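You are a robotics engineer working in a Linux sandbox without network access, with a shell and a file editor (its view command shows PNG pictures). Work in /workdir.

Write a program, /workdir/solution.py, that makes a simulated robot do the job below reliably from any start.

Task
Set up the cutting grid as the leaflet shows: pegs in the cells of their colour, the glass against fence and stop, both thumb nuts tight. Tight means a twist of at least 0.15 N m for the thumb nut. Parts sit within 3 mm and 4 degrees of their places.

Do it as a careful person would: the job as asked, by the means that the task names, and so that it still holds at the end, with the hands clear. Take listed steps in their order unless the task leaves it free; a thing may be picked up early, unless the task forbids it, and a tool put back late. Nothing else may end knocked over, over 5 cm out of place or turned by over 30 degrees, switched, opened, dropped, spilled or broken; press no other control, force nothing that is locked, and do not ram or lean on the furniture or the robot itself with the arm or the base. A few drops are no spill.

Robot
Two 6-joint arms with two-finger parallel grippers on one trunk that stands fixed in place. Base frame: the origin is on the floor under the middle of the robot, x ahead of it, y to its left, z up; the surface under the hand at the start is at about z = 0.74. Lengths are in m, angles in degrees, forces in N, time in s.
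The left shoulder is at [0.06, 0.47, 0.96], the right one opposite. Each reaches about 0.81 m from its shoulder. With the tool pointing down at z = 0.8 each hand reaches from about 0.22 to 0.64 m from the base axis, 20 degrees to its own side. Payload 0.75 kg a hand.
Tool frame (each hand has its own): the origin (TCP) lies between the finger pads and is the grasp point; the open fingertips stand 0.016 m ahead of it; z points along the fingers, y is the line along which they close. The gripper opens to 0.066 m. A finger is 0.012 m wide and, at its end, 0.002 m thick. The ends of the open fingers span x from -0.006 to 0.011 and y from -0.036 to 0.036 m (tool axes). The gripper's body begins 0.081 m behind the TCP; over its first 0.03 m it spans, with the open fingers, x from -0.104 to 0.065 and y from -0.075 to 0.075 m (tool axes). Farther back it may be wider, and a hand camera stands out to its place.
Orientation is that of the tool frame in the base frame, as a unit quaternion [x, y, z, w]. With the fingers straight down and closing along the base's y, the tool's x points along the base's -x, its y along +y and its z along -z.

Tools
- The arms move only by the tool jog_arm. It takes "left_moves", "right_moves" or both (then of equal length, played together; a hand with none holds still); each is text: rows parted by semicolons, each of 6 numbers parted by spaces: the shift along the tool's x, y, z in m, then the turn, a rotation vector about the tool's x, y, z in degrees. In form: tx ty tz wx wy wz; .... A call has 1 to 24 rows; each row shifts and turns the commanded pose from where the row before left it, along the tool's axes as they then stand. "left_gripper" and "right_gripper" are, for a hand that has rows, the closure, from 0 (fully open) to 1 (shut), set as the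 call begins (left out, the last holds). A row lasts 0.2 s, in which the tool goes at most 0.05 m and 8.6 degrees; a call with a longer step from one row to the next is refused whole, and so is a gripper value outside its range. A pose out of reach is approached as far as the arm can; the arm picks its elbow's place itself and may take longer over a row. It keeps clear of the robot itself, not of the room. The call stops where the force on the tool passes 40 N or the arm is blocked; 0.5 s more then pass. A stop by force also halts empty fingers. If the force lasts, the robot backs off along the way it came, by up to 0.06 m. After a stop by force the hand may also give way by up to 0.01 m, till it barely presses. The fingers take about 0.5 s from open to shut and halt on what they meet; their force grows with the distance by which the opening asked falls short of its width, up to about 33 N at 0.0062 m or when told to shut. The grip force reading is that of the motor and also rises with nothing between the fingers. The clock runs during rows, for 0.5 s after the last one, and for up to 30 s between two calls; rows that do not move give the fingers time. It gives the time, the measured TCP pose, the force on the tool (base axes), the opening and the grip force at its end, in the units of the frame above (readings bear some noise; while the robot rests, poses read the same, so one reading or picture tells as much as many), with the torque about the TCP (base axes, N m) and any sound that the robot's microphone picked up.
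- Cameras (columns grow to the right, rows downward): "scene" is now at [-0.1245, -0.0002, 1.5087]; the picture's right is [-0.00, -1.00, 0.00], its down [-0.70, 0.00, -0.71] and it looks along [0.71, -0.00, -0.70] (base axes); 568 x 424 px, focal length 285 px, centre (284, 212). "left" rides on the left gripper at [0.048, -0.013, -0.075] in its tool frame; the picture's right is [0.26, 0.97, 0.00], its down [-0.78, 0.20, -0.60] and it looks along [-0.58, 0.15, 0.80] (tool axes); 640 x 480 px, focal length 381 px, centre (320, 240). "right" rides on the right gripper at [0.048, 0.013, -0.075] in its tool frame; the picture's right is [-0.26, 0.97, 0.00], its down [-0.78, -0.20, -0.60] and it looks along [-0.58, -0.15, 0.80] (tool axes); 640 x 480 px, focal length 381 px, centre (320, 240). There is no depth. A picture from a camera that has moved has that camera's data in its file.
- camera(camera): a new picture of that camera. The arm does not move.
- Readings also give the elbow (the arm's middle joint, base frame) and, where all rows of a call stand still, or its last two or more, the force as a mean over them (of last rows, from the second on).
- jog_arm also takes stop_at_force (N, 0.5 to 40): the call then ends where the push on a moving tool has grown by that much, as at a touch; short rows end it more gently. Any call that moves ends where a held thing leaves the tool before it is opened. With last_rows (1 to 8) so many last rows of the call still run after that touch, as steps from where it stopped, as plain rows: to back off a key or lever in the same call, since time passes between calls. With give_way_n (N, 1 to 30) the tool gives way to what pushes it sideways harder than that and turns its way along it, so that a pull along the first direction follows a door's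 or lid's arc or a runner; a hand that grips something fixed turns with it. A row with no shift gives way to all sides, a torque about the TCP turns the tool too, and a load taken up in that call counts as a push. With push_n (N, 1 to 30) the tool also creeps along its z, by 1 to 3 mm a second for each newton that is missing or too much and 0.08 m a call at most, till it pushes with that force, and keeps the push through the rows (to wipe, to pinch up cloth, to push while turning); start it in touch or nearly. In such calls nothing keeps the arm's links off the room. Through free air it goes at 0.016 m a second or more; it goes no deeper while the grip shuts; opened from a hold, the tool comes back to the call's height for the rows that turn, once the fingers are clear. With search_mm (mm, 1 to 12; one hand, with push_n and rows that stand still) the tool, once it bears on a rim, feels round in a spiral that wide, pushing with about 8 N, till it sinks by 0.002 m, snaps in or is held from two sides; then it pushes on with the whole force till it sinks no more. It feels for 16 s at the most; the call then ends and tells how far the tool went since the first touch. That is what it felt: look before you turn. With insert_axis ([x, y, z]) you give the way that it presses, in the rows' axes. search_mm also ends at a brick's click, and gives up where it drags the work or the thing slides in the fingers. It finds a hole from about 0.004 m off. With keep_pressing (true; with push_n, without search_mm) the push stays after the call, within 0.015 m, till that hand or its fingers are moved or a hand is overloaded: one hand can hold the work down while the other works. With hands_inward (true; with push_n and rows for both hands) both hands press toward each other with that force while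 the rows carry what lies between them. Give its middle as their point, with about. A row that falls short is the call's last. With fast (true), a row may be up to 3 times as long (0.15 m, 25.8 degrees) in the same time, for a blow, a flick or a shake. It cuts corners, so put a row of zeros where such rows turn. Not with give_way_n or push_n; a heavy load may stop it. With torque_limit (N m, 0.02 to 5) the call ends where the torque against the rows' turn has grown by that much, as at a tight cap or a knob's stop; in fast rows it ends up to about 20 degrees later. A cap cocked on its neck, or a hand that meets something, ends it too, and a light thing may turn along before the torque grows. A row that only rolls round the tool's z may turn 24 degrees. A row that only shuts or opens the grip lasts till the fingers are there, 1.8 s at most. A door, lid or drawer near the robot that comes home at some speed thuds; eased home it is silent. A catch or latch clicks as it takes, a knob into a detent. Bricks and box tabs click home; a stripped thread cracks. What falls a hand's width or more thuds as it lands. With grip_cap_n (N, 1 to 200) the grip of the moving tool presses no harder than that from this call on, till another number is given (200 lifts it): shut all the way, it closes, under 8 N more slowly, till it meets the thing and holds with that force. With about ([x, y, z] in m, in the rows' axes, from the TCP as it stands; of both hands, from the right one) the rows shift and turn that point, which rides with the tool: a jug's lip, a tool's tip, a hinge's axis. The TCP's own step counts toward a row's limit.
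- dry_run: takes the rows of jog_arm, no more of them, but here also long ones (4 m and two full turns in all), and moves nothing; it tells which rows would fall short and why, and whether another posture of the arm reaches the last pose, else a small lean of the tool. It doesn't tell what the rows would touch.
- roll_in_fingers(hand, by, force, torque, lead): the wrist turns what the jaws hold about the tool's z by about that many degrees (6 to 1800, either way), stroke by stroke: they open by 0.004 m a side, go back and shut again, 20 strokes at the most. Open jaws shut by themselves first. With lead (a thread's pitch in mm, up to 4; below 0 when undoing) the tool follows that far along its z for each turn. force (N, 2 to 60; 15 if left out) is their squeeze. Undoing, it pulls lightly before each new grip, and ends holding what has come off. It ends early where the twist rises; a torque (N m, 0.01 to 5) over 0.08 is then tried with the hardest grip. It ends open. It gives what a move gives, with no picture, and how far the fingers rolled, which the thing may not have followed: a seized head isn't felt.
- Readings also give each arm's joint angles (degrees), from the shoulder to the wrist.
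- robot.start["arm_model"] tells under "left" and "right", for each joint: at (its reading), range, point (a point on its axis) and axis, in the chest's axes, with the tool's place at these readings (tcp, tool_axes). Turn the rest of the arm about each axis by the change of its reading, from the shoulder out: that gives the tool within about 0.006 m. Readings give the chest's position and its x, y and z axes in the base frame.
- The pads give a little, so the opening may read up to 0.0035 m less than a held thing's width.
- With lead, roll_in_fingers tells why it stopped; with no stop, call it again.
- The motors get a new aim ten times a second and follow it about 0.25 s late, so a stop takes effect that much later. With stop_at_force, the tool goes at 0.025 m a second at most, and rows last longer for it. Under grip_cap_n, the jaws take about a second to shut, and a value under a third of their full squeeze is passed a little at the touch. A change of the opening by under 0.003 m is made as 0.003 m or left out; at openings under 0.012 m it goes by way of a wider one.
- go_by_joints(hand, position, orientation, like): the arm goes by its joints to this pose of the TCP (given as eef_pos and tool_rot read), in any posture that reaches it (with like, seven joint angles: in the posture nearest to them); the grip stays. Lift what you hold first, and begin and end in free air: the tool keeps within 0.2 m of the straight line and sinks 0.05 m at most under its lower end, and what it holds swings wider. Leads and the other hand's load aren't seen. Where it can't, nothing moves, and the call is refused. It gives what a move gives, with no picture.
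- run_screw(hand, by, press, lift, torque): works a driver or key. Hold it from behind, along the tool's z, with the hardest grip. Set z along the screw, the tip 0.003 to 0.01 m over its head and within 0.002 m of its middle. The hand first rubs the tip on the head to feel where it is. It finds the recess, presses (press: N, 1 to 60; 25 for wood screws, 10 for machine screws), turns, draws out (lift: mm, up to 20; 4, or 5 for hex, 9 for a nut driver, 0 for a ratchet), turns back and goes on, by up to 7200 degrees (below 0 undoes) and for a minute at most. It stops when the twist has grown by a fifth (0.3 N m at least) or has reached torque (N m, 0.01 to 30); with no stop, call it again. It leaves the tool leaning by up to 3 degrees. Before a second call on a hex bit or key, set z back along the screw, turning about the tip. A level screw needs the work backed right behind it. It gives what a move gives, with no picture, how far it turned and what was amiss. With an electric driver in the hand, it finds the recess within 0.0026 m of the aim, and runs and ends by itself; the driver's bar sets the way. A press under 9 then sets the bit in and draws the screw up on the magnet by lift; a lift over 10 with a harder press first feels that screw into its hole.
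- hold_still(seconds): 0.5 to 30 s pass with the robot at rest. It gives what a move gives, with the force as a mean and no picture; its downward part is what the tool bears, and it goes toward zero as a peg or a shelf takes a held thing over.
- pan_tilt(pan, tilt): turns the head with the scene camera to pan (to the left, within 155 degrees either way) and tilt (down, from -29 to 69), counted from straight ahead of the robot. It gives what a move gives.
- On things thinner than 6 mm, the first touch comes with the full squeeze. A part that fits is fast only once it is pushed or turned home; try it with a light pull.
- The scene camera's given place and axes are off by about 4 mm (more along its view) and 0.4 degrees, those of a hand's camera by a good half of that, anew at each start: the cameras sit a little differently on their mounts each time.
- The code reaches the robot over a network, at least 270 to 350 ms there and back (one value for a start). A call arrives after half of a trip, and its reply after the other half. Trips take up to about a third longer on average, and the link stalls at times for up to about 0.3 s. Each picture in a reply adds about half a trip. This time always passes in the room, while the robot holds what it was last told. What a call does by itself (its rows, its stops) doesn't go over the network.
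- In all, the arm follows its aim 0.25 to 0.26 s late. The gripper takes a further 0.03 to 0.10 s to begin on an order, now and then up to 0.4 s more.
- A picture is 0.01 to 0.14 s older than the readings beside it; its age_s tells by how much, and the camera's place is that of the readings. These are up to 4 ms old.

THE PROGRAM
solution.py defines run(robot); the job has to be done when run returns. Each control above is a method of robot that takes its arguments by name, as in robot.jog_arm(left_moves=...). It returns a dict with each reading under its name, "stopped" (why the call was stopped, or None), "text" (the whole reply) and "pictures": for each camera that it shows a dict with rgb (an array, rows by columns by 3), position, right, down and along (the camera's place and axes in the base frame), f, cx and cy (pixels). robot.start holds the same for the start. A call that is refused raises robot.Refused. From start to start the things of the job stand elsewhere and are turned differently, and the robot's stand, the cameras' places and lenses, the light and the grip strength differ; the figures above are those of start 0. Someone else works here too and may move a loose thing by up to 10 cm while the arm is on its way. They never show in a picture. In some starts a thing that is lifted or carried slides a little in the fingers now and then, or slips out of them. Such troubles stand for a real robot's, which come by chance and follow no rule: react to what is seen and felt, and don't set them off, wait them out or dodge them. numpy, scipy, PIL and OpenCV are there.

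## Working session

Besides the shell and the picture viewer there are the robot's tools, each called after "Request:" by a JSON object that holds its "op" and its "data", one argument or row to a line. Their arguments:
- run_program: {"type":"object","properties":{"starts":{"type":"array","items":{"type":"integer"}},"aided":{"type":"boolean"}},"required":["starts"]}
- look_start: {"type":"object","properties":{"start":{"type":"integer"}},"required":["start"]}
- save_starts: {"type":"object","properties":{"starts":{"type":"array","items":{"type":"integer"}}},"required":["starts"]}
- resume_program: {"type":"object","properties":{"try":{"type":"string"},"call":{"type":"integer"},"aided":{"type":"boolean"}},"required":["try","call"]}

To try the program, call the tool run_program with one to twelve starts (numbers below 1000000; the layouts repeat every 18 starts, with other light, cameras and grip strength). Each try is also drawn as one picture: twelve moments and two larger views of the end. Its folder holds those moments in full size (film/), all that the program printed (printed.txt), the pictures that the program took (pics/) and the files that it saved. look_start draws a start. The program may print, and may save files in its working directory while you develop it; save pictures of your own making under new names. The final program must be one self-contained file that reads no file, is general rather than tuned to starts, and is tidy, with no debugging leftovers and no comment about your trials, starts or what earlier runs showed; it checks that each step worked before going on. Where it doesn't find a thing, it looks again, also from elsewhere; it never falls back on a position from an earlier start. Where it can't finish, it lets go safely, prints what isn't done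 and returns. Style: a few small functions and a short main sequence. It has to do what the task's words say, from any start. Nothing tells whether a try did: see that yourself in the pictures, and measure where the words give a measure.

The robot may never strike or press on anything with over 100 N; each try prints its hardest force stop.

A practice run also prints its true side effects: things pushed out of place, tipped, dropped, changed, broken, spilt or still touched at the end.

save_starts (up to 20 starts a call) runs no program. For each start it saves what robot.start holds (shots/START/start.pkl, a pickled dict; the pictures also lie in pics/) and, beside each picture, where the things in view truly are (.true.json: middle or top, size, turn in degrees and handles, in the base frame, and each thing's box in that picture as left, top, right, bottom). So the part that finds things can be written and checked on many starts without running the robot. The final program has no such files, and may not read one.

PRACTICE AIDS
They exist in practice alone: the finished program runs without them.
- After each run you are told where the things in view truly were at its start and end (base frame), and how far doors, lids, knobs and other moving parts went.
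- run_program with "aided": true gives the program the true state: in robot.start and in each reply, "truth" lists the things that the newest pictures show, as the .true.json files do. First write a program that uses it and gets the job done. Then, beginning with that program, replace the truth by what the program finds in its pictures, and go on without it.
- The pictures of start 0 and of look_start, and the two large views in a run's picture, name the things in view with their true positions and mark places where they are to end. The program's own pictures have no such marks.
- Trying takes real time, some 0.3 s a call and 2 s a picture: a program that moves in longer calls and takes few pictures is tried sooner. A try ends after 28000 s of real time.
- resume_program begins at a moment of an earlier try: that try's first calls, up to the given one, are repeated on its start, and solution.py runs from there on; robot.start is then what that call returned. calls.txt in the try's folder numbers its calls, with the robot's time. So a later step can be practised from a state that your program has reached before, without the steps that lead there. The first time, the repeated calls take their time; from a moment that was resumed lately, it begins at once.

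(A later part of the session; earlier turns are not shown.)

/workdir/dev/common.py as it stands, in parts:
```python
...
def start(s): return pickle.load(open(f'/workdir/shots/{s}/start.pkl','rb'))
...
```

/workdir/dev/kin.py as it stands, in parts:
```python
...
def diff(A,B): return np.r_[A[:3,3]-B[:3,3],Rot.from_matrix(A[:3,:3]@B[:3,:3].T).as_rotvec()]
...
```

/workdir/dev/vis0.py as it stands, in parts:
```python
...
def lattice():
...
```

View /workdir/dev/v.png

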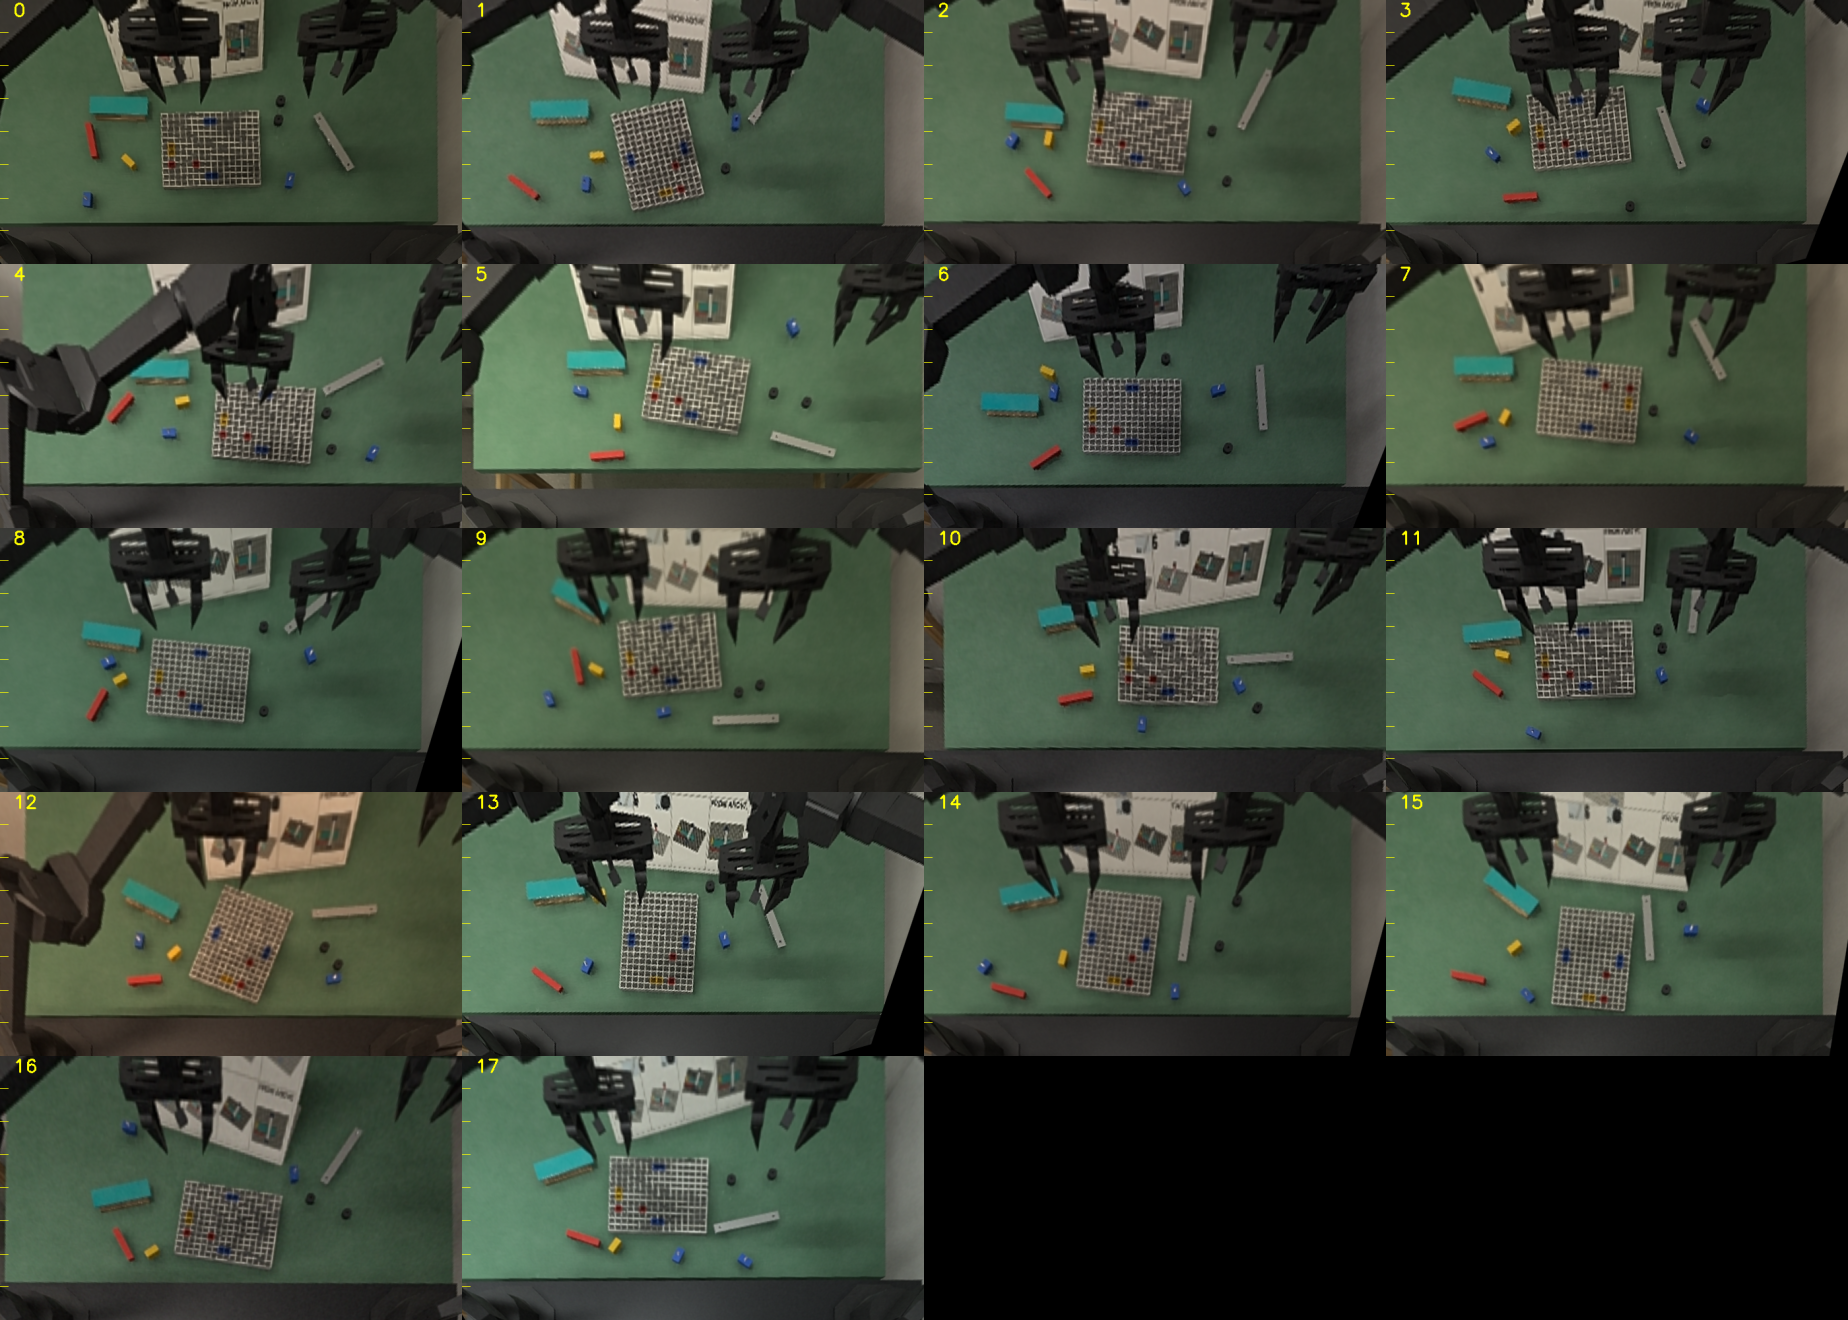

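```bash
cd /workdir/dev; mkdir -p src; cat > src/a_base.py <<'EOF'
"""Set up the glass cutting grid as its leaflet shows.

Both arms first calibrate themselves on the grid's lattice. Each part is then found by
the scene camera, measured by a hand camera, measured again in the fingers and steered
onto its place. Poses are 4x4 matrices; lengths are in m and angles in radians.
"""
import itertools

import cv2
import numpy as np
from scipy.ndimage import map_coordinates
from scipy.optimize import least_squares
from scipy.spatial.transform import Rotation

MM, DEG = 0.001, np.pi / 180
UP = np.array([0.0, 0.0, 1.0])
TABLE = 0.74


class Trouble(Exception):
    """A step did not work out; the scene has to be looked at again."""


# ---------------------------------------------------------------- geometry

def frame(position=(0, 0, 0), rotation=np.eye(3)):
    pose = np.eye(4)
    pose[:3, :3], pose[:3, 3] = rotation, position
    return pose


def spin(axis, angle):
    """Rotation matrix about axis 0, 1 or 2."""
    c, s, i, j = np.cos(angle), np.sin(angle), (axis + 1) % 3, (axis + 2) % 3
    matrix = np.eye(3)
    matrix[i, i], matrix[i, j], matrix[j, i], matrix[j, j] = c, -s, s, c
    return matrix


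def flat(x, y, z, yaw=0.0):
    return frame((x, y, z), spin(2, yaw))


def nudge(step):
    """Pose from a shift and a rotation vector."""
    return frame(step[:3], cv2.Rodrigues(np.array(step[3:], float))[0])


def inverse(pose):
    return frame(-pose[:3, :3].T @ pose[:3, 3], pose[:3, :3].T)


def gap(a, b):
    """Shift and rotation vector that lead from pose b to pose a, in base axes."""
    return np.r_[a[:3, 3] - b[:3, 3], Rotation.from_matrix(a[:3, :3] @ b[:3, :3].T).as_rotvec()]


def place(pose, points):
    return np.asarray(points) @ pose[:3, :3].T + pose[:3, 3]


def shifted(pose, shift):
    return frame(pose[:3, 3] + shift, pose[:3, :3])


def yaw_of(pose):
    return np.arctan2(pose[1, 0], pose[0, 0])


def wrap(angle, period=2 * np.pi):
    return (angle + period / 2) % period - period / 2


def norm(vector):
    return np.linalg.norm(vector, axis=-1)


def pointing(heading, pitch=0.0):
    """Tool orientation: camera facing the heading, fingers leaning that way by pitch."""
    return spin(2, heading) @ spin(1, np.pi - pitch)


def corners(low, high):
    return np.array(list(itertools.product(*zip(low, high))), float)


EOF
cat > src/b_arm.py <<'EOF'
# ---------------------------------------------------------------- arms

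TIP = 0.016                                              # fingertips ahead of the TCP
OPEN = 0.066
PLAY = np.array([[-0.12, -1.0, -0.5, -0.2, -0.25, -0.2],  # command minus joint angle at
                 [0.12, 0.7, 0.3, 0.2, 0.25, 0.2]]) * DEG  # which a joint moves down / up


class Arm:
    """One arm: kinematics, calibration and moves that make up for joint friction."""

    def __init__(self, robot, side):
        self.robot, self.side = robot, side
        self.sign = 1 if side == "left" else -1
        model = robot.start["arm_model"][side]
        points = np.array(model["point"] + [model["tcp"]])[[1, 3, 5, 7]]
        self.shoulder = points[0] + robot.start["chest position"]
        self.links = norm(np.diff(points, axis=0))
        self.offsets, self.mount = np.zeros(6), np.eye(4)
        picture = robot.start["pictures"][side]
        self.read(robot.start)
        self.lens = inverse(self.forward(self.q)) @ camera_pose(picture)
        self.aim, self.play = self.q.copy(), PLAY.copy()

    def forward(self, q):
        upper = spin(2, q[0]) @ spin(1, q[1])
        fore = upper @ spin(1, q[2])
        hand = fore @ spin(2, q[3]) @ spin(1, q[4]) @ spin(2, q[5])
        return frame(self.shoulder + self.links @ [upper[:, 2], fore[:, 2], hand[:, 2]], hand)

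    def joints(self, pose):
        upper, fore, hand = self.links
        x, y, z = wrist = pose[:3, 3] - hand * pose[:3, 2] - self.shoulder
        elbow = np.arccos(np.clip((wrist @ wrist - upper**2 - fore**2) / (2 * upper * fore), -1, 1))
        lift = np.arctan2(np.hypot(x, y), z) - np.arctan2(fore * np.sin(elbow), upper + fore * np.cos(elbow))
        waist = np.arctan2(y, x)
        r = (spin(2, waist) @ spin(1, lift + elbow)).T @ pose[:3, :3]
        return np.array([waist, lift, elbow, np.arctan2(r[1, 2], r[0, 2]),
                         np.arccos(np.clip(r[2, 2], -1, 1)), np.arctan2(r[2, 1], -r[2, 0])])

    def ease(self, pose):
        """Angle by which the tightest joint stays inside its useful range."""
        q = self.joints(pose)
        return min(q[2] - 22 * DEG, 140 * DEG - q[2], 75 * DEG - abs(q[3]),
                   q[4] - 22 * DEG, 115 * DEG - q[4], 160 * DEG - abs(q[5]))

    def bearing(self, point):
        return np.arctan2(point[1] - self.shoulder[1], point[0] - self.shoulder[0])

    @property
    def pose(self):
        return self.forward(self.q + self.offsets)

    def read(self, reply):
        rotation = Rotation.from_quat(reply[self.side + "_tool_rot"]).as_matrix()
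        self.q = self.joints(frame(reply[self.side + "_eef_pos"], rotation))
        self.force = np.array(reply[self.side + "_wrist_force"])
        self.width = reply[self.side + "_width"]

    def jog(self, path, **options):
        """Command these joint vectors, one row each. False if the arm was stopped."""
        poses = [self.forward(q) for q in [self.aim, *path]]
        steps = [gap(inverse(a) @ b, np.eye(4)) for a, b in zip(poses, poses[1:])]
        rows = [" ".join(f"{v:.6f}" for v in (*s[:3], *s[3:] / DEG)) for s in steps]
        for first in range(0, len(rows), 24):
            reply = self.robot.jog_arm(**{self.side + "_moves": ";".join(rows[first:first + 24])}, **options)
            self.read(reply)
            if reply["stopped"] or "out of reach" in reply["text"]:
                self.aim = self.q.copy()
                return False
        self.aim = np.array(path[-1])
        return True

    def line(self, aim, step):
        """Joint vectors that take the TCP straight to the aim, within the arm's reach."""
        begin, end = self.forward(self.aim)[:3, 3], self.forward(aim)[:3, 3]
        turn = np.abs(aim - self.aim)
        angle = min(turn.sum(), turn[[0, 3, 5]].sum() + abs((aim - self.aim)[[1, 2, 4]].sum()) + turn[4])
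        count = int(max(norm(end - begin) / step, angle / (7.5 * DEG))) + 1
        path = []
        for share in np.arange(1, count) / count:
            pose = self.forward(self.aim + share * (aim - self.aim))
            pose[:3, 3] = begin + share * (end - begin)
            wrist = pose[:3, 3] - self.links[2] * pose[:3, 2] - self.shoulder
            excess = max(norm(wrist) - 0.99 * self.links[:2].sum(), 0)
            path.append(self.joints(shifted(pose, -excess * wrist * [1, 1, 0] / norm(wrist[:2]))))
        return path + [aim]

    def move(self, pose, step=0.035, rest=1, **options):
        """One straight move, each joint commanded as far ahead as its friction needs."""
        before, goal = self.q, self.joints(pose) - self.offsets
        way, lag = goal - before, self.aim - before
        lead = np.where(way > 0, np.maximum(self.play[1], lag), np.minimum(self.play[0], lag))
        lead = np.where(np.abs(way) > 2 * DEG, np.where(way > 0, self.play[1], self.play[0]), lead)
        aim = np.where(np.abs(way) > 0.04 * DEG, goal + lead, self.aim)
        if not self.jog(self.line(aim, step) + [aim] * rest, **options):
            return False
        moved = (self.q - before) * np.sign(way) > 0.15 * DEG
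        side = (way > 0).astype(int)
        for j in np.flatnonzero(moved):
            self.play[side[j], j] += 0.6 * (self.aim[j] - self.q[j] - self.play[side[j], j])
        return True

    def go(self, pose, within=0.004, tries=6, **options):
        """Move through free air and correct until the TCP is that close."""
        for _ in range(tries):
            if not self.move(pose, **options):
                raise Trouble(f"the {self.side} arm was stopped on its way")
            miss = gap(pose, self.pose)
            if norm(miss[:3]) < within and norm(miss[3:]) < max(within * 6, 0.3 * DEG):
                break

    def grip(self, width, rows=4, **options):
        closure = float(np.clip(1 - width / OPEN, 0, 1))
        self.jog([self.aim] * rows, **{self.side + "_gripper": closure}, **options)

    def look(self):
        picture = self.robot.camera(camera=self.side)["pictures"][self.side]
        q = self.joints(camera_pose(picture) @ inverse(self.lens))
        return View(picture, self.forward(q + self.offsets) @ self.lens @ self.mount, self, q)


EOF
cat > src/c_view.py <<'EOF'
# ---------------------------------------------------------------- pictures

def camera_pose(picture):
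    axes = np.c_[picture["right"], picture["down"], picture["along"]]
    return frame(picture["position"], Rotation.from_matrix(axes).as_matrix())


class View:
    """A picture with the pose of its camera and a mask of what the fingers hide."""

    def __init__(self, picture, camera, arm=None, q=None):
        self.rgb = np.asarray(picture["rgb"], np.float32)
        self.focal, self.centre = picture["f"], np.array([picture["cx"], picture["cy"]]) - 0.5
        self.camera, self.arm, self.q = camera, arm, q
        dark = (self.rgb.max(2) < 48).astype(np.uint8)
        self.hidden = cv2.dilate(cv2.morphologyEx(dark, cv2.MORPH_OPEN, np.ones((15, 15))), np.ones((7, 7)))
        if arm:
            self.tool, self.width = arm.forward(q + arm.offsets), arm.width

    def pixels(self, points):
        local = place(inverse(self.camera), points)
        return self.focal * local[..., :2] / np.maximum(local[..., 2:], 0.002) + self.centre

    def sample(self, image, points):
        return pick(image, self.pixels(points))

    def sees(self, points):
        uv = self.pixels(points)
        inside = (uv > 4).all(-1) & (uv < np.array(self.hidden.shape[::-1]) - 5).all(-1)
        return inside & (pick(self.hidden, uv, 0) == 0)

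    def rates(self, pose, points, directions):
        """Picture normals of edges of a model, and their pixel shift per nudge of its pose."""
        local = place(inverse(self.camera) @ pose, points)
        rotation = (inverse(self.camera) @ pose)[:3, :3]
        plane = np.cross(local, directions @ rotation.T)
        plane /= np.maximum(norm(plane[:, :2]), 1e-9)[:, None]
        pull = self.focal / local[:, 2:] * plane @ rotation
        return plane[:, :2], np.c_[pull, np.cross(points, pull)]


def pick(image, uv, order=1):
    if image.ndim == 3:
        return np.stack([pick(image[..., k], uv, order) for k in range(image.shape[2])], -1)
    return map_coordinates(image, [uv[..., 1], uv[..., 0]], order=order, mode="nearest")


def peak(response, offsets):
    """Place and height of the maximum in each row, between the samples."""
    k = np.clip(response.argmax(1), 1, len(offsets) - 2)
    left, top, right = (response[np.arange(len(k)), k + d] for d in (-1, 0, 1))
    between = np.clip((left - right) / np.minimum(2 * (left - 2 * top + right), -1e-9), -1, 1)
    return offsets[k] + between * (offsets[1] - offsets[0]), top * (top >= np.maximum(left, right))


def robust_step(rates, shifts, weights, scale, stiffness, home):
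    """Nudge that explains most of the pixel shifts, held by springs toward the nudge home."""
    step = np.zeros(6)
    for width in (1, 1, 0.6, 0.4, 0.4):
        w = weights / (1 + ((shifts - rates @ step) / np.maximum(scale * width, 0.5))**2)**2
        step = np.linalg.solve(rates.T @ (rates * w[:, None]) + np.diag(stiffness),
                               rates.T @ (w * shifts) + stiffness * home)
    return step


EOF
cat > src/d_grid.py <<'EOF'
# ---------------------------------------------------------------- the grid

PITCH, WALL, COLUMNS, ROWS = 0.018, 0.002, 16, 12
DECK = TABLE + 0.016                                     # the grid's frame lies on its top
GRID_HALF = np.array([COLUMNS, ROWS]) * PITCH / 2 + WALL / 2
MARKED = {"red": [(1, 3), (5, 3)], "yellow": [(1, 5), (1, 6)], "blue": [(7, 1), (8, 1), (7, 10), (8, 10)]}
TINTS = {"grey": (0, 0, 0), "green": (-0.2, 0.22, -0.02), "red": (0.7, -0.35, -0.35),
         "yellow": (0.55, 0.35, -0.9), "blue": (-0.6, -0.1, 0.7)}


def cell(i, j):
    return np.stack(np.broadcast_arrays((i - (COLUMNS - 1) / 2) * PITCH, (j - (ROWS - 1) / 2) * PITCH, 0.0), -1)


def wall_points():
    """Points on the middle of the walls' tops, with the direction of their wall."""
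    rows = [(*cell(i + a, j + b), *direction)
            for along in (-0.22, 0, 0.22)
            for a, b, direction in ((-0.5, along, (0, 1, 0)), (along, -0.5, (1, 0, 0)))
            for i in range(COLUMNS + direction[1]) for j in range(ROWS + direction[0])]
    return np.array(rows)[:, :3], np.array(rows)[:, 3:]


WALLS, WALL_WAYS = wall_points()


def snap_to_walls(view, light, pose, chosen, reach, guess, stiffness):
    """One fitting step of the chosen wall points to bright bands in the picture."""
    points, ways = WALLS[chosen], WALL_WAYS[chosen]
    across = np.cross(ways, UP)
    rates = view.rates(pose, points, ways)[1]
    scale = np.sum(rates[:, :3] * across, 1)
    offsets, blur = np.linspace(-reach, reach, 25), np.maximum(0.4 * MM, 1 / np.abs(scale))[:, None]

    def level(shift):
        return view.sample(light, place(pose, points[:, None] + across[:, None] * (offsets + shift)[..., None]))

    rise, fall = (np.maximum(level(s * (WALL / 2 - blur)) - level(s * (WALL / 2 + blur)), 0) for s in (-1, 1))
    shifts, strength = peak(np.sqrt(rise * fall), offsets)
    step = robust_step(rates, shifts * scale, strength > 0.12, np.abs(scale) * reach / 2,
                       stiffness, gap(inverse(pose) @ guess, np.eye(4)))
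    return pose @ nudge(step), (strength > 0.12) & (np.abs(shifts * scale - rates @ step) < 0.7)


def match_cells(view, pose):
    """Shift the lattice by whole cells so that colours and outline fit; also their share."""
    margin, names = 3, list(TINTS)
    i, j = np.mgrid[-margin:COLUMNS + margin, -margin:ROWS + margin]
    points = place(pose, cell(i, j))
    seen, inside = view.sees(points), (i >= 0) & (i < COLUMNS) & (j >= 0) & (j < ROWS)
    tint = np.log(view.sample(cv2.GaussianBlur(view.rgb, (0, 0), 1.5), points) + 4)
    tint -= tint.mean(-1, keepdims=True)
    tint -= np.median(tint[seen & inside], 0)
    found = norm(tint[..., None, :] - list(TINTS.values())).argmin(-1)
    pattern = np.where(inside, 0, 1)
    for colour, cells in MARKED.items():
        pattern[tuple(np.array(cells).T + margin)] = names.index(colour)

    def misfit(shift):
        expected = np.roll(pattern, shift, (0, 1))
        wrong = (expected != found) & (expected != 1) | (expected == 1) & (found == 0)
        return np.sum(seen * wrong * np.where(expected > 1, 5, 1)) + 0.5 * norm(shift)

    shift = min(itertools.product(range(-margin, margin + 1), repeat=2), key=misfit)
    return pose @ flat(shift[0] * PITCH, shift[1] * PITCH, 0), misfit(shift)


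def fit_grid(view, guess):
    """The grid's pose from its lattice, grown outward from a patch; None if it doesn't fit."""
    light = np.log(cv2.GaussianBlur(view.rgb.mean(2), (0, 0), 0.7) + 12)
    seen = view.sees(place(guess, WALLS))
    if seen.sum() < 80:
        return None
    uv = view.pixels(place(guess, WALLS[seen]))
    seed = WALLS[seen][norm(uv - np.median(uv, 0)).argmin()]
    distance = norm(WALLS - seed)
    patch = WALLS[seen & (distance < 0.04)]
    span = np.arange(-9, 9, 1.5) * MM
    tried = [guess @ flat(*seed + [x, y, 0], turn * DEG) @ frame(-seed)
             for x in span for y in span for turn in (-6, -3, 0, 3, 6)]
    pose = tried[view.sample(light, np.array([place(t, patch) for t in tried])).mean(1).argmax()]
    springs = np.array([1e4] * 3 + [4e3] * 3)
    for radius, reach in ((30, 5), (45, 5), (60, 5), (80, 4), (110, 4), (150, 4), (400, 3), (400, 2)):
        chosen = view.sees(place(pose, WALLS)) & (distance < radius * MM)
        pose, good = snap_to_walls(view, light, pose, chosen, reach * MM, guess, springs)
    if good.sum() < 60:
        return None
    pose, misfit = match_cells(view, pose)
    for reach in (2, 1.2, 1):
        pose, good = snap_to_walls(view, light, pose, view.sees(place(pose, WALLS)), reach * MM, pose, springs / 100)
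    print('   grid fit', good.sum(), len(good), 'misfit', round(misfit, 1))  #DEV
    return pose if good.sum() > 60 and good.mean() > 0.7 and misfit < 14 else None


EOF
cat > src/f_cal.py <<'EOF'
# ---------------------------------------------------------------- calibration

def solve_calibration(arms, shots, grid):
    """Joint offsets, camera mounts and grid pose that explain the shots; also the worst miss."""
    spread = np.r_[np.tile(np.r_[[3 * DEG] * 6, 2 * MM, 2 * MM, 4 * MM, [0.3 * DEG] * 3], 2), 0.02, 0.02, 0.1]

    def misses(x):
        values = x * spread
        for arm, own in zip(arms, values[:24].reshape(2, 12)):
            arm.offsets, arm.mount = own[:6], nudge(own[6:])
        pose = grid @ flat(*values[24:26], 0, values[26])
        errors = [gap(pose @ seen @ inverse(arm.lens @ arm.mount), arm.forward(q + arm.offsets))
                  for arm, q, seen in shots]
        return np.array(errors) / ([0.5 * MM] * 3 + [0.1 * DEG] * 3), pose

    best = least_squares(lambda x: np.r_[misses(x)[0].ravel(), x], np.zeros(27), method="lm").x
    errors, pose = misses(best)
    return pose, np.abs(errors).max()


def viewpoint(arm, target, turn, pitch, height):
    """A reachable tool pose at that height whose camera looks at the target, or near it."""
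    rotation = pointing(arm.bearing(target) + turn, pitch)
    lens = frame(rotation=rotation) @ arm.lens
    depth = (target[2] - height - lens[2, 3]) / lens[2, 2]
    pose = frame(target - depth * lens[:3, 2] - lens[:3, 3], rotation)
    back = (arm.shoulder - pose[:3, 3]) * [1, 1, 0]
    for _ in range(30):
        if arm.joints(pose)[2] > 35 * DEG:
            break
        pose = shifted(pose, 0.01 * back / norm(back))
    return pose


def park_pose(arm):
    return frame((0.27, arm.sign * 0.56, 1.0), pointing(0))


def calibrate(arms, grid):
    """Look at the grid from many postures with each arm."""
    shots = []
    for arm in arms:
        for turn, pitch, height in ((0, 0, 0.95), (-35, -15, 0.93), (-70, 0, 0.88), (-30, 20, 0.86), (0, 0, 0.85),
                                    (0, 25, 0.86), (35, 15, 0.86), (70, -5, 0.88), (20, -20, 0.88)):
            arm.go(viewpoint(arm, grid[:3, 3], arm.sign * turn * DEG, pitch * DEG, height), within=1, rest=2)
            view = arm.look()
            pose = fit_grid(view, grid)
            if pose is not None:
                shots.append((arm, view.q, inverse(pose) @ view.camera))
                grid, worst = solve_calibration(arms, shots, grid)
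                print('  cal', arm.side, round(worst, 1), (arm.offsets / DEG).round(2), (arm.mount[:3, 3] / MM).round(1), grid[:2, 3].round(4), round(yaw_of(grid) / DEG, 2))  #DEV
        arm.go(park_pose(arm), within=1)
    return grid


EOF
cat > build.sh <<'EOF'
#!/bin/bash
# builds dev/main.py (with #DEV lines); "final" also writes a clean /workdir/solution.py
cd /workdir/dev; cat src/*.py > main.py
if [ "$1" = final ]; then grep -v '#DEV$' main.py > /workdir/solution.py; fi
EOF
chmod +x build.sh; ./build.sh
cat > ../solution.py <<'EOF'
import sys,pickle; sys.path.insert(0,'/workdir/dev')
from main import *
np.set_printoptions(suppress=True,linewidth=200,precision=3)
def tpose(t): return flat(*t['centre'],t['yaw']*DEG)
def run(robot):
    arms=[Arm(robot,s) for s in('left','right')]; L,R=arms
    for a in arms: a.go(park_pose(a),within=1)
    T=robot.camera(camera='scene')['truth']
    g=[t for t in T if 'waffle' in t['name']][0]; print(g)
    grid=calibrate(arms,tpose(g)@flat(.006,-.005,.008,.02))
    rng=np.random.default_rng(0)
    for a in arms:
        for k in range(4):
            while True:
                p=frame([rng.uniform(.28,.6),a.sign*rng.uniform(-.05,.4),.85],pointing(rng.uniform(-2,2),rng.uniform(0,.4)))
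                if a.ease(p)>0 and abs(a.joints(p)[5])<1.6 and p[0,3]<.55: break
            for dz,n in((0,1),(-.03,4),(-.033,1),(-.036,1),(-.039,1)):
                for i in range(n):
                    t=shifted(p,dz*UP); a.move(t); e=gap(a.pose,t)
                    print(a.side,dz,(e[:3]/MM).round(1),(e[3:]/DEG).round(2),'jerr',((a.q+a.offsets-a.joints(t))/DEG).round(2),'lag',((a.aim-a.q)/DEG).round(2))
            a.move(p)
        a.go(park_pose(a),within=1)
EOF
```

```text
(no output)
```

Request:
{"op": "run_program", "data": {
  "starts": [5],
  "aided": true
}}

```text
start 5: the program ran to its end; ended at 240 s after 119 calls; force stops 0; side effects: none; picture: runs/010_start5/film.png
truly, at the start (base frame, m): waffle cutting grid middle [0.51, 0.001, 0.748], turned -100.0 degrees; squaring fence middle [0.309, 0.263, 0.752], turned -86.0 degrees; glass stop middle [0.407, 0.232, 0.753], turned 88.0 degrees; bar foot middle [0.502, 0.343, 0.757], turned 77.0 degrees; bar foot middle [0.686, -0.284, 0.757], turned -151.0 degrees; long teal glass strip middle [0.59, 0.296, 0.759], turned -90.0 degrees; guide bar middle [0.344, -0.316, 0.747], turned 163.0 degrees; thumb nut middle [0.498, -0.229, 0.748], turned 76.0 degrees; thumb nut middle [0.47, -0.327, 0.748], turned 48.0 degrees; strip rest middle [0.59, 0.296, 0.749], turned -90.0 degrees
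truly, at the end (base frame, m): waffle cutting grid middle [0.51, 0.001, 0.748], turned -100.0 degrees; squaring fence middle [0.309, 0.263, 0.752], turned -86.0 degrees; glass stop middle [0.407, 0.232, 0.753], turned 88.0 degrees; bar foot middle [0.502, 0.343, 0.757], turned 77.0 degrees; bar foot middle [0.686, -0.284, 0.757], turned -151.0 degrees; long teal glass strip middle [0.59, 0.296, 0.759], turned -90.0 degrees; guide bar middle [0.344, -0.316, 0.747], turned 163.0 degrees; thumb nut middle [0.498, -0.229, 0.748], turned 76.0 degrees; thumb nut middle [0.47, -0.327, 0.748], turned 48.0 degrees
.4] [ 0.1  -0.09  0.02] jerr [ 0.02 -0.03 -0.01  0.01 -0.1   0.01] lag [-0.12 -1.7   0.34  0.67 -0.11 -0.48]
right -0.036 [-1.4 -0.7 -1.9] [-0.21  0.44 -0.11] jerr [-0.01  0.17  0.02  0.17  0.27  0.02] lag [-0.1   0.41  0.32  0.52 -0.4  -0.51]
right -0.039 [ 0.2 -0.2 -1.6] [-0.16 -0.02  0.22] jerr [ 0.01  0.2  -0.06 -0.12 -0.05 -0.17] lag [-0.11  0.28  0.4   0.63 -0.34 -0.36]
right 0 [1.4 2.9 5. ] [ 0.49 -0.78 -0.01] jerr [ 0.35 -0.84 -0.21  0.03  0.11  0.35] lag [-0.31 -0.79  0.54  0.54 -0.37 -0.63]
right -0.03 [ 1. -0.  2.] [ 0.38 -0.71 -0.05] jerr [-0.1  -0.6   0.32  0.09 -0.51 -0.16] lag [-0.21  0.96  0.22  0.47  0.19 -0.47]
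right -0.03 [-0.7 -0.4 -0.5] [ 0.04  0.3  -0.17] jerr [-0.13  0.09  0.02  0.28  0.14 -0.17] lag [ 0.09  0.87 -0.46  0.19  0.05 -0.14]
right -0.03 [0.5 1.3 2.1] [ 0.23 -0.28  0.38] jerr [ 0.12 -0.38 -0.07  0.15  0.11 -0.38] lag [-0.02 -0.74 -0.37  0.04 -0.13  0.24]
right -0.03 [0.9 0.1 1. ] [ 0.15 -0.3  -0.45] jerr [-0.04 -0.23  0.05 -0.04 -0.18  0.43] lag [-0.15  1.04  0.27  0.08  0.05 -0.19]
right -0.033 [-1.6 -0.4 -1. ] [-0.28  0.37 -0.17] jerr [ 0.14  0.15  0.04 -0.2   0.24  0.49] lag [-0.16  0.89  0.27  0.7  -0.22 -0.96]
right -0.036 [-0.1  0.7  0.3] [ 0.1  -0.09  0.48] jerr [ 0.07 -0.07  0.01  0.14 -0.03 -0.52] lag [-0.24  0.98  0.31  0.56 -0.18 -0.44]
right -0.039 [0.5 0.5 0. ] [ 0.07 -0.22 -0.2 ] jerr [ 0.08 -0.02  0.05 -0.07 -0.27  0.32] lag [-0.32  1.    0.27  0.66  0.09 -0.57]
right 0 [-1.7  0.3 -1.2] [-0.04  0.14  0.19] jerr [ 0.13 -0.02  0.31  0.02 -0.14 -0.07] lag [-0.18  1.   -0.92  0.08  0.48  0.09]
right -0.03 [-0.9 -0.7 -0.8] [-0.1   0.29 -0.15] jerr [-0.05  0.1   0.04  0.04  0.17  0.07] lag [-0.14  0.9   0.25  0.04 -0.18  0.02]
right -0.03 [-0.4 -0.4 -1.2] [ 0.06 -0.09  0.1 ] jerr [-0.04  0.02  0.27  0.02 -0.4  -0.14] lag [-0.07 -0.88  0.02  0.02  0.21 -0.31]
right -0.03 [0.4 0.  0.4] [-0.07  0.13  0.1 ] jerr [-0.01  0.08 -0.23  0.    0.3  -0.13] lag [-0.1  -0.94 -0.57  0.04  0.12  0.16]
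right -0.03 [-0.   0.1  0.5] [ 0.09  0.16 -0.15] jerr [-0.06  0.   -0.13  0.21  0.24 -0.05] lag [-0.05 -0.94  0.4  -0.17 -0.16  0.21]
right -0.033 [-1.4 -1.5 -2.1] [-0.16  0.19 -0.16] jerr [-0.08  0.12  0.33 -0.1  -0.21  0.15] lag [ 0.03  0.81  0.07 -0.07  0.05  0.06]
right -0.036 [ 0.3  1.2 -0.5] [ 0.19  0.1  -0.25] jerr [ 0.04  0.19 -0.2   0.29  0.03  0.1 ] lag [-0.01  0.68 -0.46  0.25  0.02 -0.47]
right -0.039 [ 0.6  0.9 -0. ] [0.12 0.01 0.26] jerr [ 0.03  0.11 -0.2   0.15  0.03 -0.33] lag [-0.    0.64  0.35 -0.16 -0.01 -0.14]
```

```bash
cd /workdir; head -70 runs/008_start5/printed.txt | cut -c1-170
```

```text
head: cannot open 'runs/008_start5/printed.txt' for reading: No such file or directory
```

```bash
cd /workdir; grep -v "grid fit" runs/010_start5/printed.txt | head -52 | cut -c1-170; grep "grid fit" runs/010_start5/printed.txt | tr '\n' ';'; head -12 runs/010_start5/calls.txt | tr '\n' ';'
```

```text
{'name': 'waffle cutting grid', 'centre': [0.51, 0.001, 0.748], 'size': [0.29, 0.218, 0.016], 'yaw': -100.0, 'tilt': 0, 'foot_top_z': [0.74, 0.756]}
  cal left 0.0 [-0.35  0.08  0.58 -0.73  2.66  0.46] [-0.   0.2 -0.3] [0.498 0.004] -98.03
  cal left 0.1 [ 0.34  0.11  0.37 -0.6   2.75  3.12] [-0.8  0.8  0.9] [0.501 0.002] -100.05
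  cal left 0.3 [ 0.21  0.36 -0.49 -0.61  3.36  2.68] [-1.4 -0.4  2.7] [ 0.501 -0.   ] -99.76
  cal left 0.4 [ 0.16  0.35 -0.48 -0.61  3.34  2.7 ] [-1.4 -0.4  2.8] [ 0.5   -0.001] -99.82
  cal left 0.4 [ 0.11  0.35 -0.46 -0.6   3.32  2.62] [-1.4 -0.3  2.9] [ 0.5   -0.001] -99.8
  cal right 0.4 [ 0.69 -0.61  0.63  0.3  -1.12 -3.2 ] [ 0.  -0.4 -0.2] [0.507 0.006] -98.93
  cal right 0.5 [ 0.58 -0.14 -0.15  0.39 -0.62 -3.43] [ 0.4 -0.1 -0.4] [0.508 0.007] -98.84
  cal right 0.5 [ 0.55  0.07 -0.51  0.46 -0.42 -3.58] [-0.3  0.6 -0.1] [0.509 0.008] -98.75
  cal right 0.4 [ 0.56  0.13 -0.54  0.46 -0.43 -3.52] [-0.1  0.8 -0.5] [0.509 0.008] -98.81
left 0 [3.6 3.1 1.2] [ 0.69 -0.78  0.62] jerr [ 0.1   0.04 -0.3   1.05  0.17 -0.61] lag [-0.19  0.42 -0.06  0.29 -0.1   0.24]
left -0.03 [ 1.9 -3.   5.7] [-0.25 -0.36 -0.11] jerr [-0.11  0.4  -1.89  0.07  1.06 -0.01] lag [-0.08  0.03  1.57  0.02 -1.01  0.25]
left -0.03 [-2.1 -0.6 -3.8] [ 0.14  0.42 -0.43] jerr [-0.13  0.34  0.06 -0.18  0.    0.34] lag [ 0.05 -1.26  1.52  0.21 -1.02 -0.1 ]
left -0.03 [ 1.1 -2.8 -2.5] [-0.52 -0.58 -0.35] jerr [-0.13  0.16  0.18  0.01 -1.12  0.22] lag [ 0.18 -1.42 -0.36  0.5   0.1  -0.32]
left -0.03 [ 2.3 -0.8  0.2] [-0.17 -0.28 -0.1 ] jerr [ 0.07  0.37 -0.76  0.07  0.07  0.17] lag [ 0.1  -1.79  0.41  0.44  0.04 -0.49]
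left -0.033 [-2.5  2.1 -4.7] [0.67 0.52 0.48] jerr [-0.06  0.19  0.54  0.13  0.1  -0.56] lag [-0.04 -1.99  0.7   0.02 -0.38  0.07]
left -0.036 [-1.3 -0.4  0.7] [-0.11  0.2   0.15] jerr [-0.05 -0.2   0.27 -0.22 -0.   -0.16] lag [ 0.01 -1.79 -0.1   0.23 -0.37  0.23]
left -0.039 [ 0.9 -1.6  4.1] [-0.42 -0.34 -0.26] jerr [-0.03 -0.32 -0.18 -0.08 -0.04  0.24] lag [ 0.03  0.51  0.07  0.58 -0.33 -0.01]
left 0 [-3.  -4.   1.4] [-0.38  0.08 -0.53] jerr [-0.38 -0.5   0.51 -0.54 -0.13  0.42] lag [ 0.32 -1.76  0.41  0.94 -0.21 -0.39]
left -0.03 [-1.   0.3  1.6] [-0.11  0.07 -0.1 ] jerr [ 0.06 -0.35  0.23 -0.27  0.09  0.35] lag [ 0.26  0.54  0.38  1.2  -0.36 -0.58]
left -0.03 [-1.7  0.2 -1.3] [-0.06  0.31  0.03] jerr [ 0.02 -0.    0.25 -0.22  0.02  0.12] lag [-0.12  0.54  0.14  1.42 -0.38 -0.7 ]
left -0.03 [-1.6  0.3 -2.1] [ 0.07  0.34 -0.06] jerr [-0.    0.12  0.21 -0.07 -0.    0.1 ] lag [-0.1   0.42 -0.07  1.49 -0.36 -0.8 ]
left -0.03 [ 0.8 -0.5  0.7] [ 0.23 -0.24 -0.03] jerr [-0.16  0.02 -0.13  0.46  0.03 -0.4 ] lag [ 0.05 -1.98  0.06  1.03 -0.39 -0.39]
left -0.033 [-1.  -1.6 -1.1] [-0.75  0.15  0.03] jerr [ 0.09 -0.03  0.23 -1.03 -0.4   0.61] lag [ 0.14  0.52  0.24  1.23  0.   -0.56]
left -0.036 [-1.4 -0.1 -1.5] [ 0.13  0.22 -0.04] jerr [-0.08  0.08  0.18  0.1   0.   -0.1 ] lag [-0.02  0.44  0.06  1.12  0.01 -0.46]
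left -0.039 [-0.2 -0.2 -0.3] [-0.14 -0.09 -0.1 ] jerr [ 0.02 -0.05  0.17 -0.11 -0.28  0.13] lag [ 0.15  0.51 -0.11  1.2   0.16 -0.6 ]
left 0 [ 1.2 -0.   2.3] [-0.09 -0.51 -0.06] jerr [ 0.02 -0.35  0.03  0.04 -0.2   0.06] lag [ 0.15 -1.45  0.3   0.9  -0.05 -0.53]
left -0.03 [-0.7  0.4  0.6] [-0.09  0.05 -0.19] jerr [ 0.08 -0.18  0.15 -0.13  0.05  0.36] lag [ 0.09  0.67  0.16  1.07 -0.01 -0.88]
left -0.03 [-1.2  0.2 -1.7] [ 0.05  0.45 -0.19] jerr [ 0.02  0.25 -0.01 -0.08  0.21  0.26] lag [-0.08  0.42 -0.07  1.21 -0.22 -1.15]
left -0.03 [-0.2 -0.3  0.2] [0.13 0.19 0.46] jerr [-0.09  0.07 -0.16  0.1   0.31 -0.6 ] lag [ 0.03 -1.66  0.08  1.12 -0.53 -0.55]
left -0.03 [ 2.1 -0.8  1.9] [-0.07 -0.69  0.05] jerr [-0.09 -0.24 -0.04  0.14 -0.4  -0.22] lag [ 0.25 -1.42  0.26  0.88 -0.13 -0.32]
left -0.033 [ 0.1 -0.6  0.6] [ 0.   -0.04 -0.02] jerr [-0.08 -0.06 -0.05  0.02  0.07 -0.07] lag [ 0.33  0.55  0.32  0.86 -0.19 -0.25]
left -0.036 [-0.1 -0.3  0.1] [ 0.02  0.12 -0.02] jerr [-0.04  0.04 -0.11 -0.01  0.18 -0.01] lag [ 0.37  0.51  0.42  0.88 -0.38 -0.24]
left -0.039 [-0.1 -0.1 -0.2] [ 0.03  0.12 -0.02] jerr [-0.01  0.07 -0.08 -0.01  0.13  0.01] lag [ 0.39  0.44  0.5   0.88 -0.51 -0.26]
left 0 [-0.4  1.7 -0.6] [ 0.08 -0.04  0.22] jerr [ 0.11 -0.14  0.38  0.13 -0.21 -0.21] lag [-0.16  0.61 -0.34  0.99 -0.08 -0.35]
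left -0.03 [ 0.6 -0.6  2.2] [-0.11 -0.57 -0.14] jerr [-0.1  -0.39  0.28  0.27 -0.42 -0.16] lag [-0.06  0.95 -0.06  0.77  0.01 -0.36]
left -0.03 [-0.9  0.3 -3.4] [ 0.55  0.21 -0.06] jerr [-0.17  0.47 -0.09  0.42  0.13 -0.3 ] lag [ 0.28  0.48 -0.1   0.35 -0.12 -0.06]
left -0.03 [-0.6 -0.3 -0.8] [-0.27  0.25  0.34] jerr [ 0.07  0.07 -0.01 -0.41  0.02 -0.07] lag [ 0.21 -1.71  0.06  0.76 -0.18  0.  ]
left -0.03 [0.3 0.1 0.8] [ 0.05 -0.11 -0.01] jerr [-0.01 -0.07 -0.03  0.11  0.04 -0.06] lag [-0.07 -1.64  0.08  0.77 -0.19  0.06]
left -0.033 [-0.1 -0.7  1.9] [ 0.02  0.01 -0.37] jerr [-0.07 -0.17 -0.09 -0.03  0.24  0.35] lag [-0.01  0.78  0.18  0.8  -0.43 -0.26]
left -0.036 [ 0.3 -0.7  0.1] [-0.03  0.11 -0.26] jerr [-0.01  0.12 -0.26 -0.13  0.17  0.34] lag [ 0.18  0.66  0.44  0.94 -0.6  -0.77]
left -0.039 [ 0.7  0.  -0.7] [-0.09 -0.08  0.15] jerr [ 0.05  0.11 -0.05 -0.02 -0.16 -0.11] lag [ 0.11  0.56  0.49  0.97 -0.44 -0.67]
right 0 [ 0.6 -2.3  3.9] [-0.12 -0.47  0.34] jerr [-0.18 -0.85  0.22 -0.46  0.32 -0.24] lag [ 0.22  0.9  -0.58  0.15 -0.23  0.21]
right -0.03 [4.7 3.6 4.8] [ 0.36 -0.92 -0.01] jerr [ 0.16 -0.32 -0.77 -0.52  0.19  0.55] lag [ 0.05  0.87  0.28  0.49 -0.29 -0.34]
right -0.03 [1.3 2.2 0.2] [ 0.1  -0.13 -0.02] jerr [ 0.17  0.23 -0.39 -0.04  0.01  0.21] lag [-0.11  0.64  0.67  0.55 -0.29 -0.55]
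right -0.03 [-2.4 -1.2 -2.5] [-0.25  0.31 -0.04] jerr [ 0.1   0.21  0.36 -0.05 -0.15  0.19] lag [-0.21 -1.07  0.32  0.56 -0.13 -0.74]
right -0.03 [ 0.  -0.3 -0.7] [ 0.1  -0.02 -0.02] jerr [-0.09  0.06  0.13  0.08 -0.28 -0.11] lag [-0.11 -1.13 -0.57  0.49  0.15 -0.63]
right -0.033 [1.2 1.3 1.4] [ 0.12 -0.47 -0.14] jerr [ 0.19 -0.15 -0.1  -0.45 -0.15  0.68] lag [-0.1   0.84 -0.46  0.73 -0.04 -0.84]
right -0.036 [-0.7  0.3 -0.8] [ 0.1  -0.02 -0.14] jerr [ 0.09  0.04  0.18  0.02 -0.29  0.24] lag [-0.19  0.79  0.17  0.7   0.19 -1.08]
right -0.039 [-0.2 -1.1 -0.6] [-0.41  0.19  0.52] jerr [-0.04  0.14 -0.06 -0.2   0.29 -0.43] lag [-0.14  0.65 -0.45  0.75 -0.22 -0.65]
right 0 [-0.7  0.  -2.1] [ 0.1   0.03 -0.07] jerr [ 0.03  0.02  0.38  0.08 -0.45  0.09] lag [-0.05  0.69 -1.03  0.45  0.4  -0.43]
right -0.03 [-0.9  0.2 -1.2] [-0.09  0.34  0.13] jerr [ 0.01  0.2  -0.15  0.22  0.25 -0.22] lag [-0.03  0.5   0.39  0.23 -0.17 -0.21]
   grid fit 1054 1089 misfit 5.5;   grid fit 1069 1103 misfit 15.0;   grid fit 1052 1080 misfit 8.0;   grid fit 1045 1084 misfit 8.0;   grid fit 861 906 misfit 9.0;   grid fit 963 1023 misfit 30.0;   grid fit 956 983 misfit 46.0;   grid fit 744 758 misfit 22.0;   grid fit 718 735 misfit 0.0;   grid fit 1123 1125 misfit 14.7;   grid fit 1046 1052 misfit 10.5;   grid fit 958 968 misfit 8.0;   grid fit 1118 1126 misfit 30.0;   grid fit 919 951 misfit 32.0;   grid fit 1022 1037 misfit 48.0;   grid fit 920 938 misfit 50.0;   grid fit 710 713 misfit 5.0;   grid fit 742 745 misfit 0.0;1 5.5 s jog_arm;2 6.6 s jog_arm;3 10.3 s jog_arm;4 10.6 s camera;5 15.1 s jog_arm;6 15.4 s camera;7 19.0 s jog_arm;8 19.4 s camera;9 23.4 s jog_arm;10 23.8 s camera;11 28.3 s jog_arm;12 28.6 s camera;
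```

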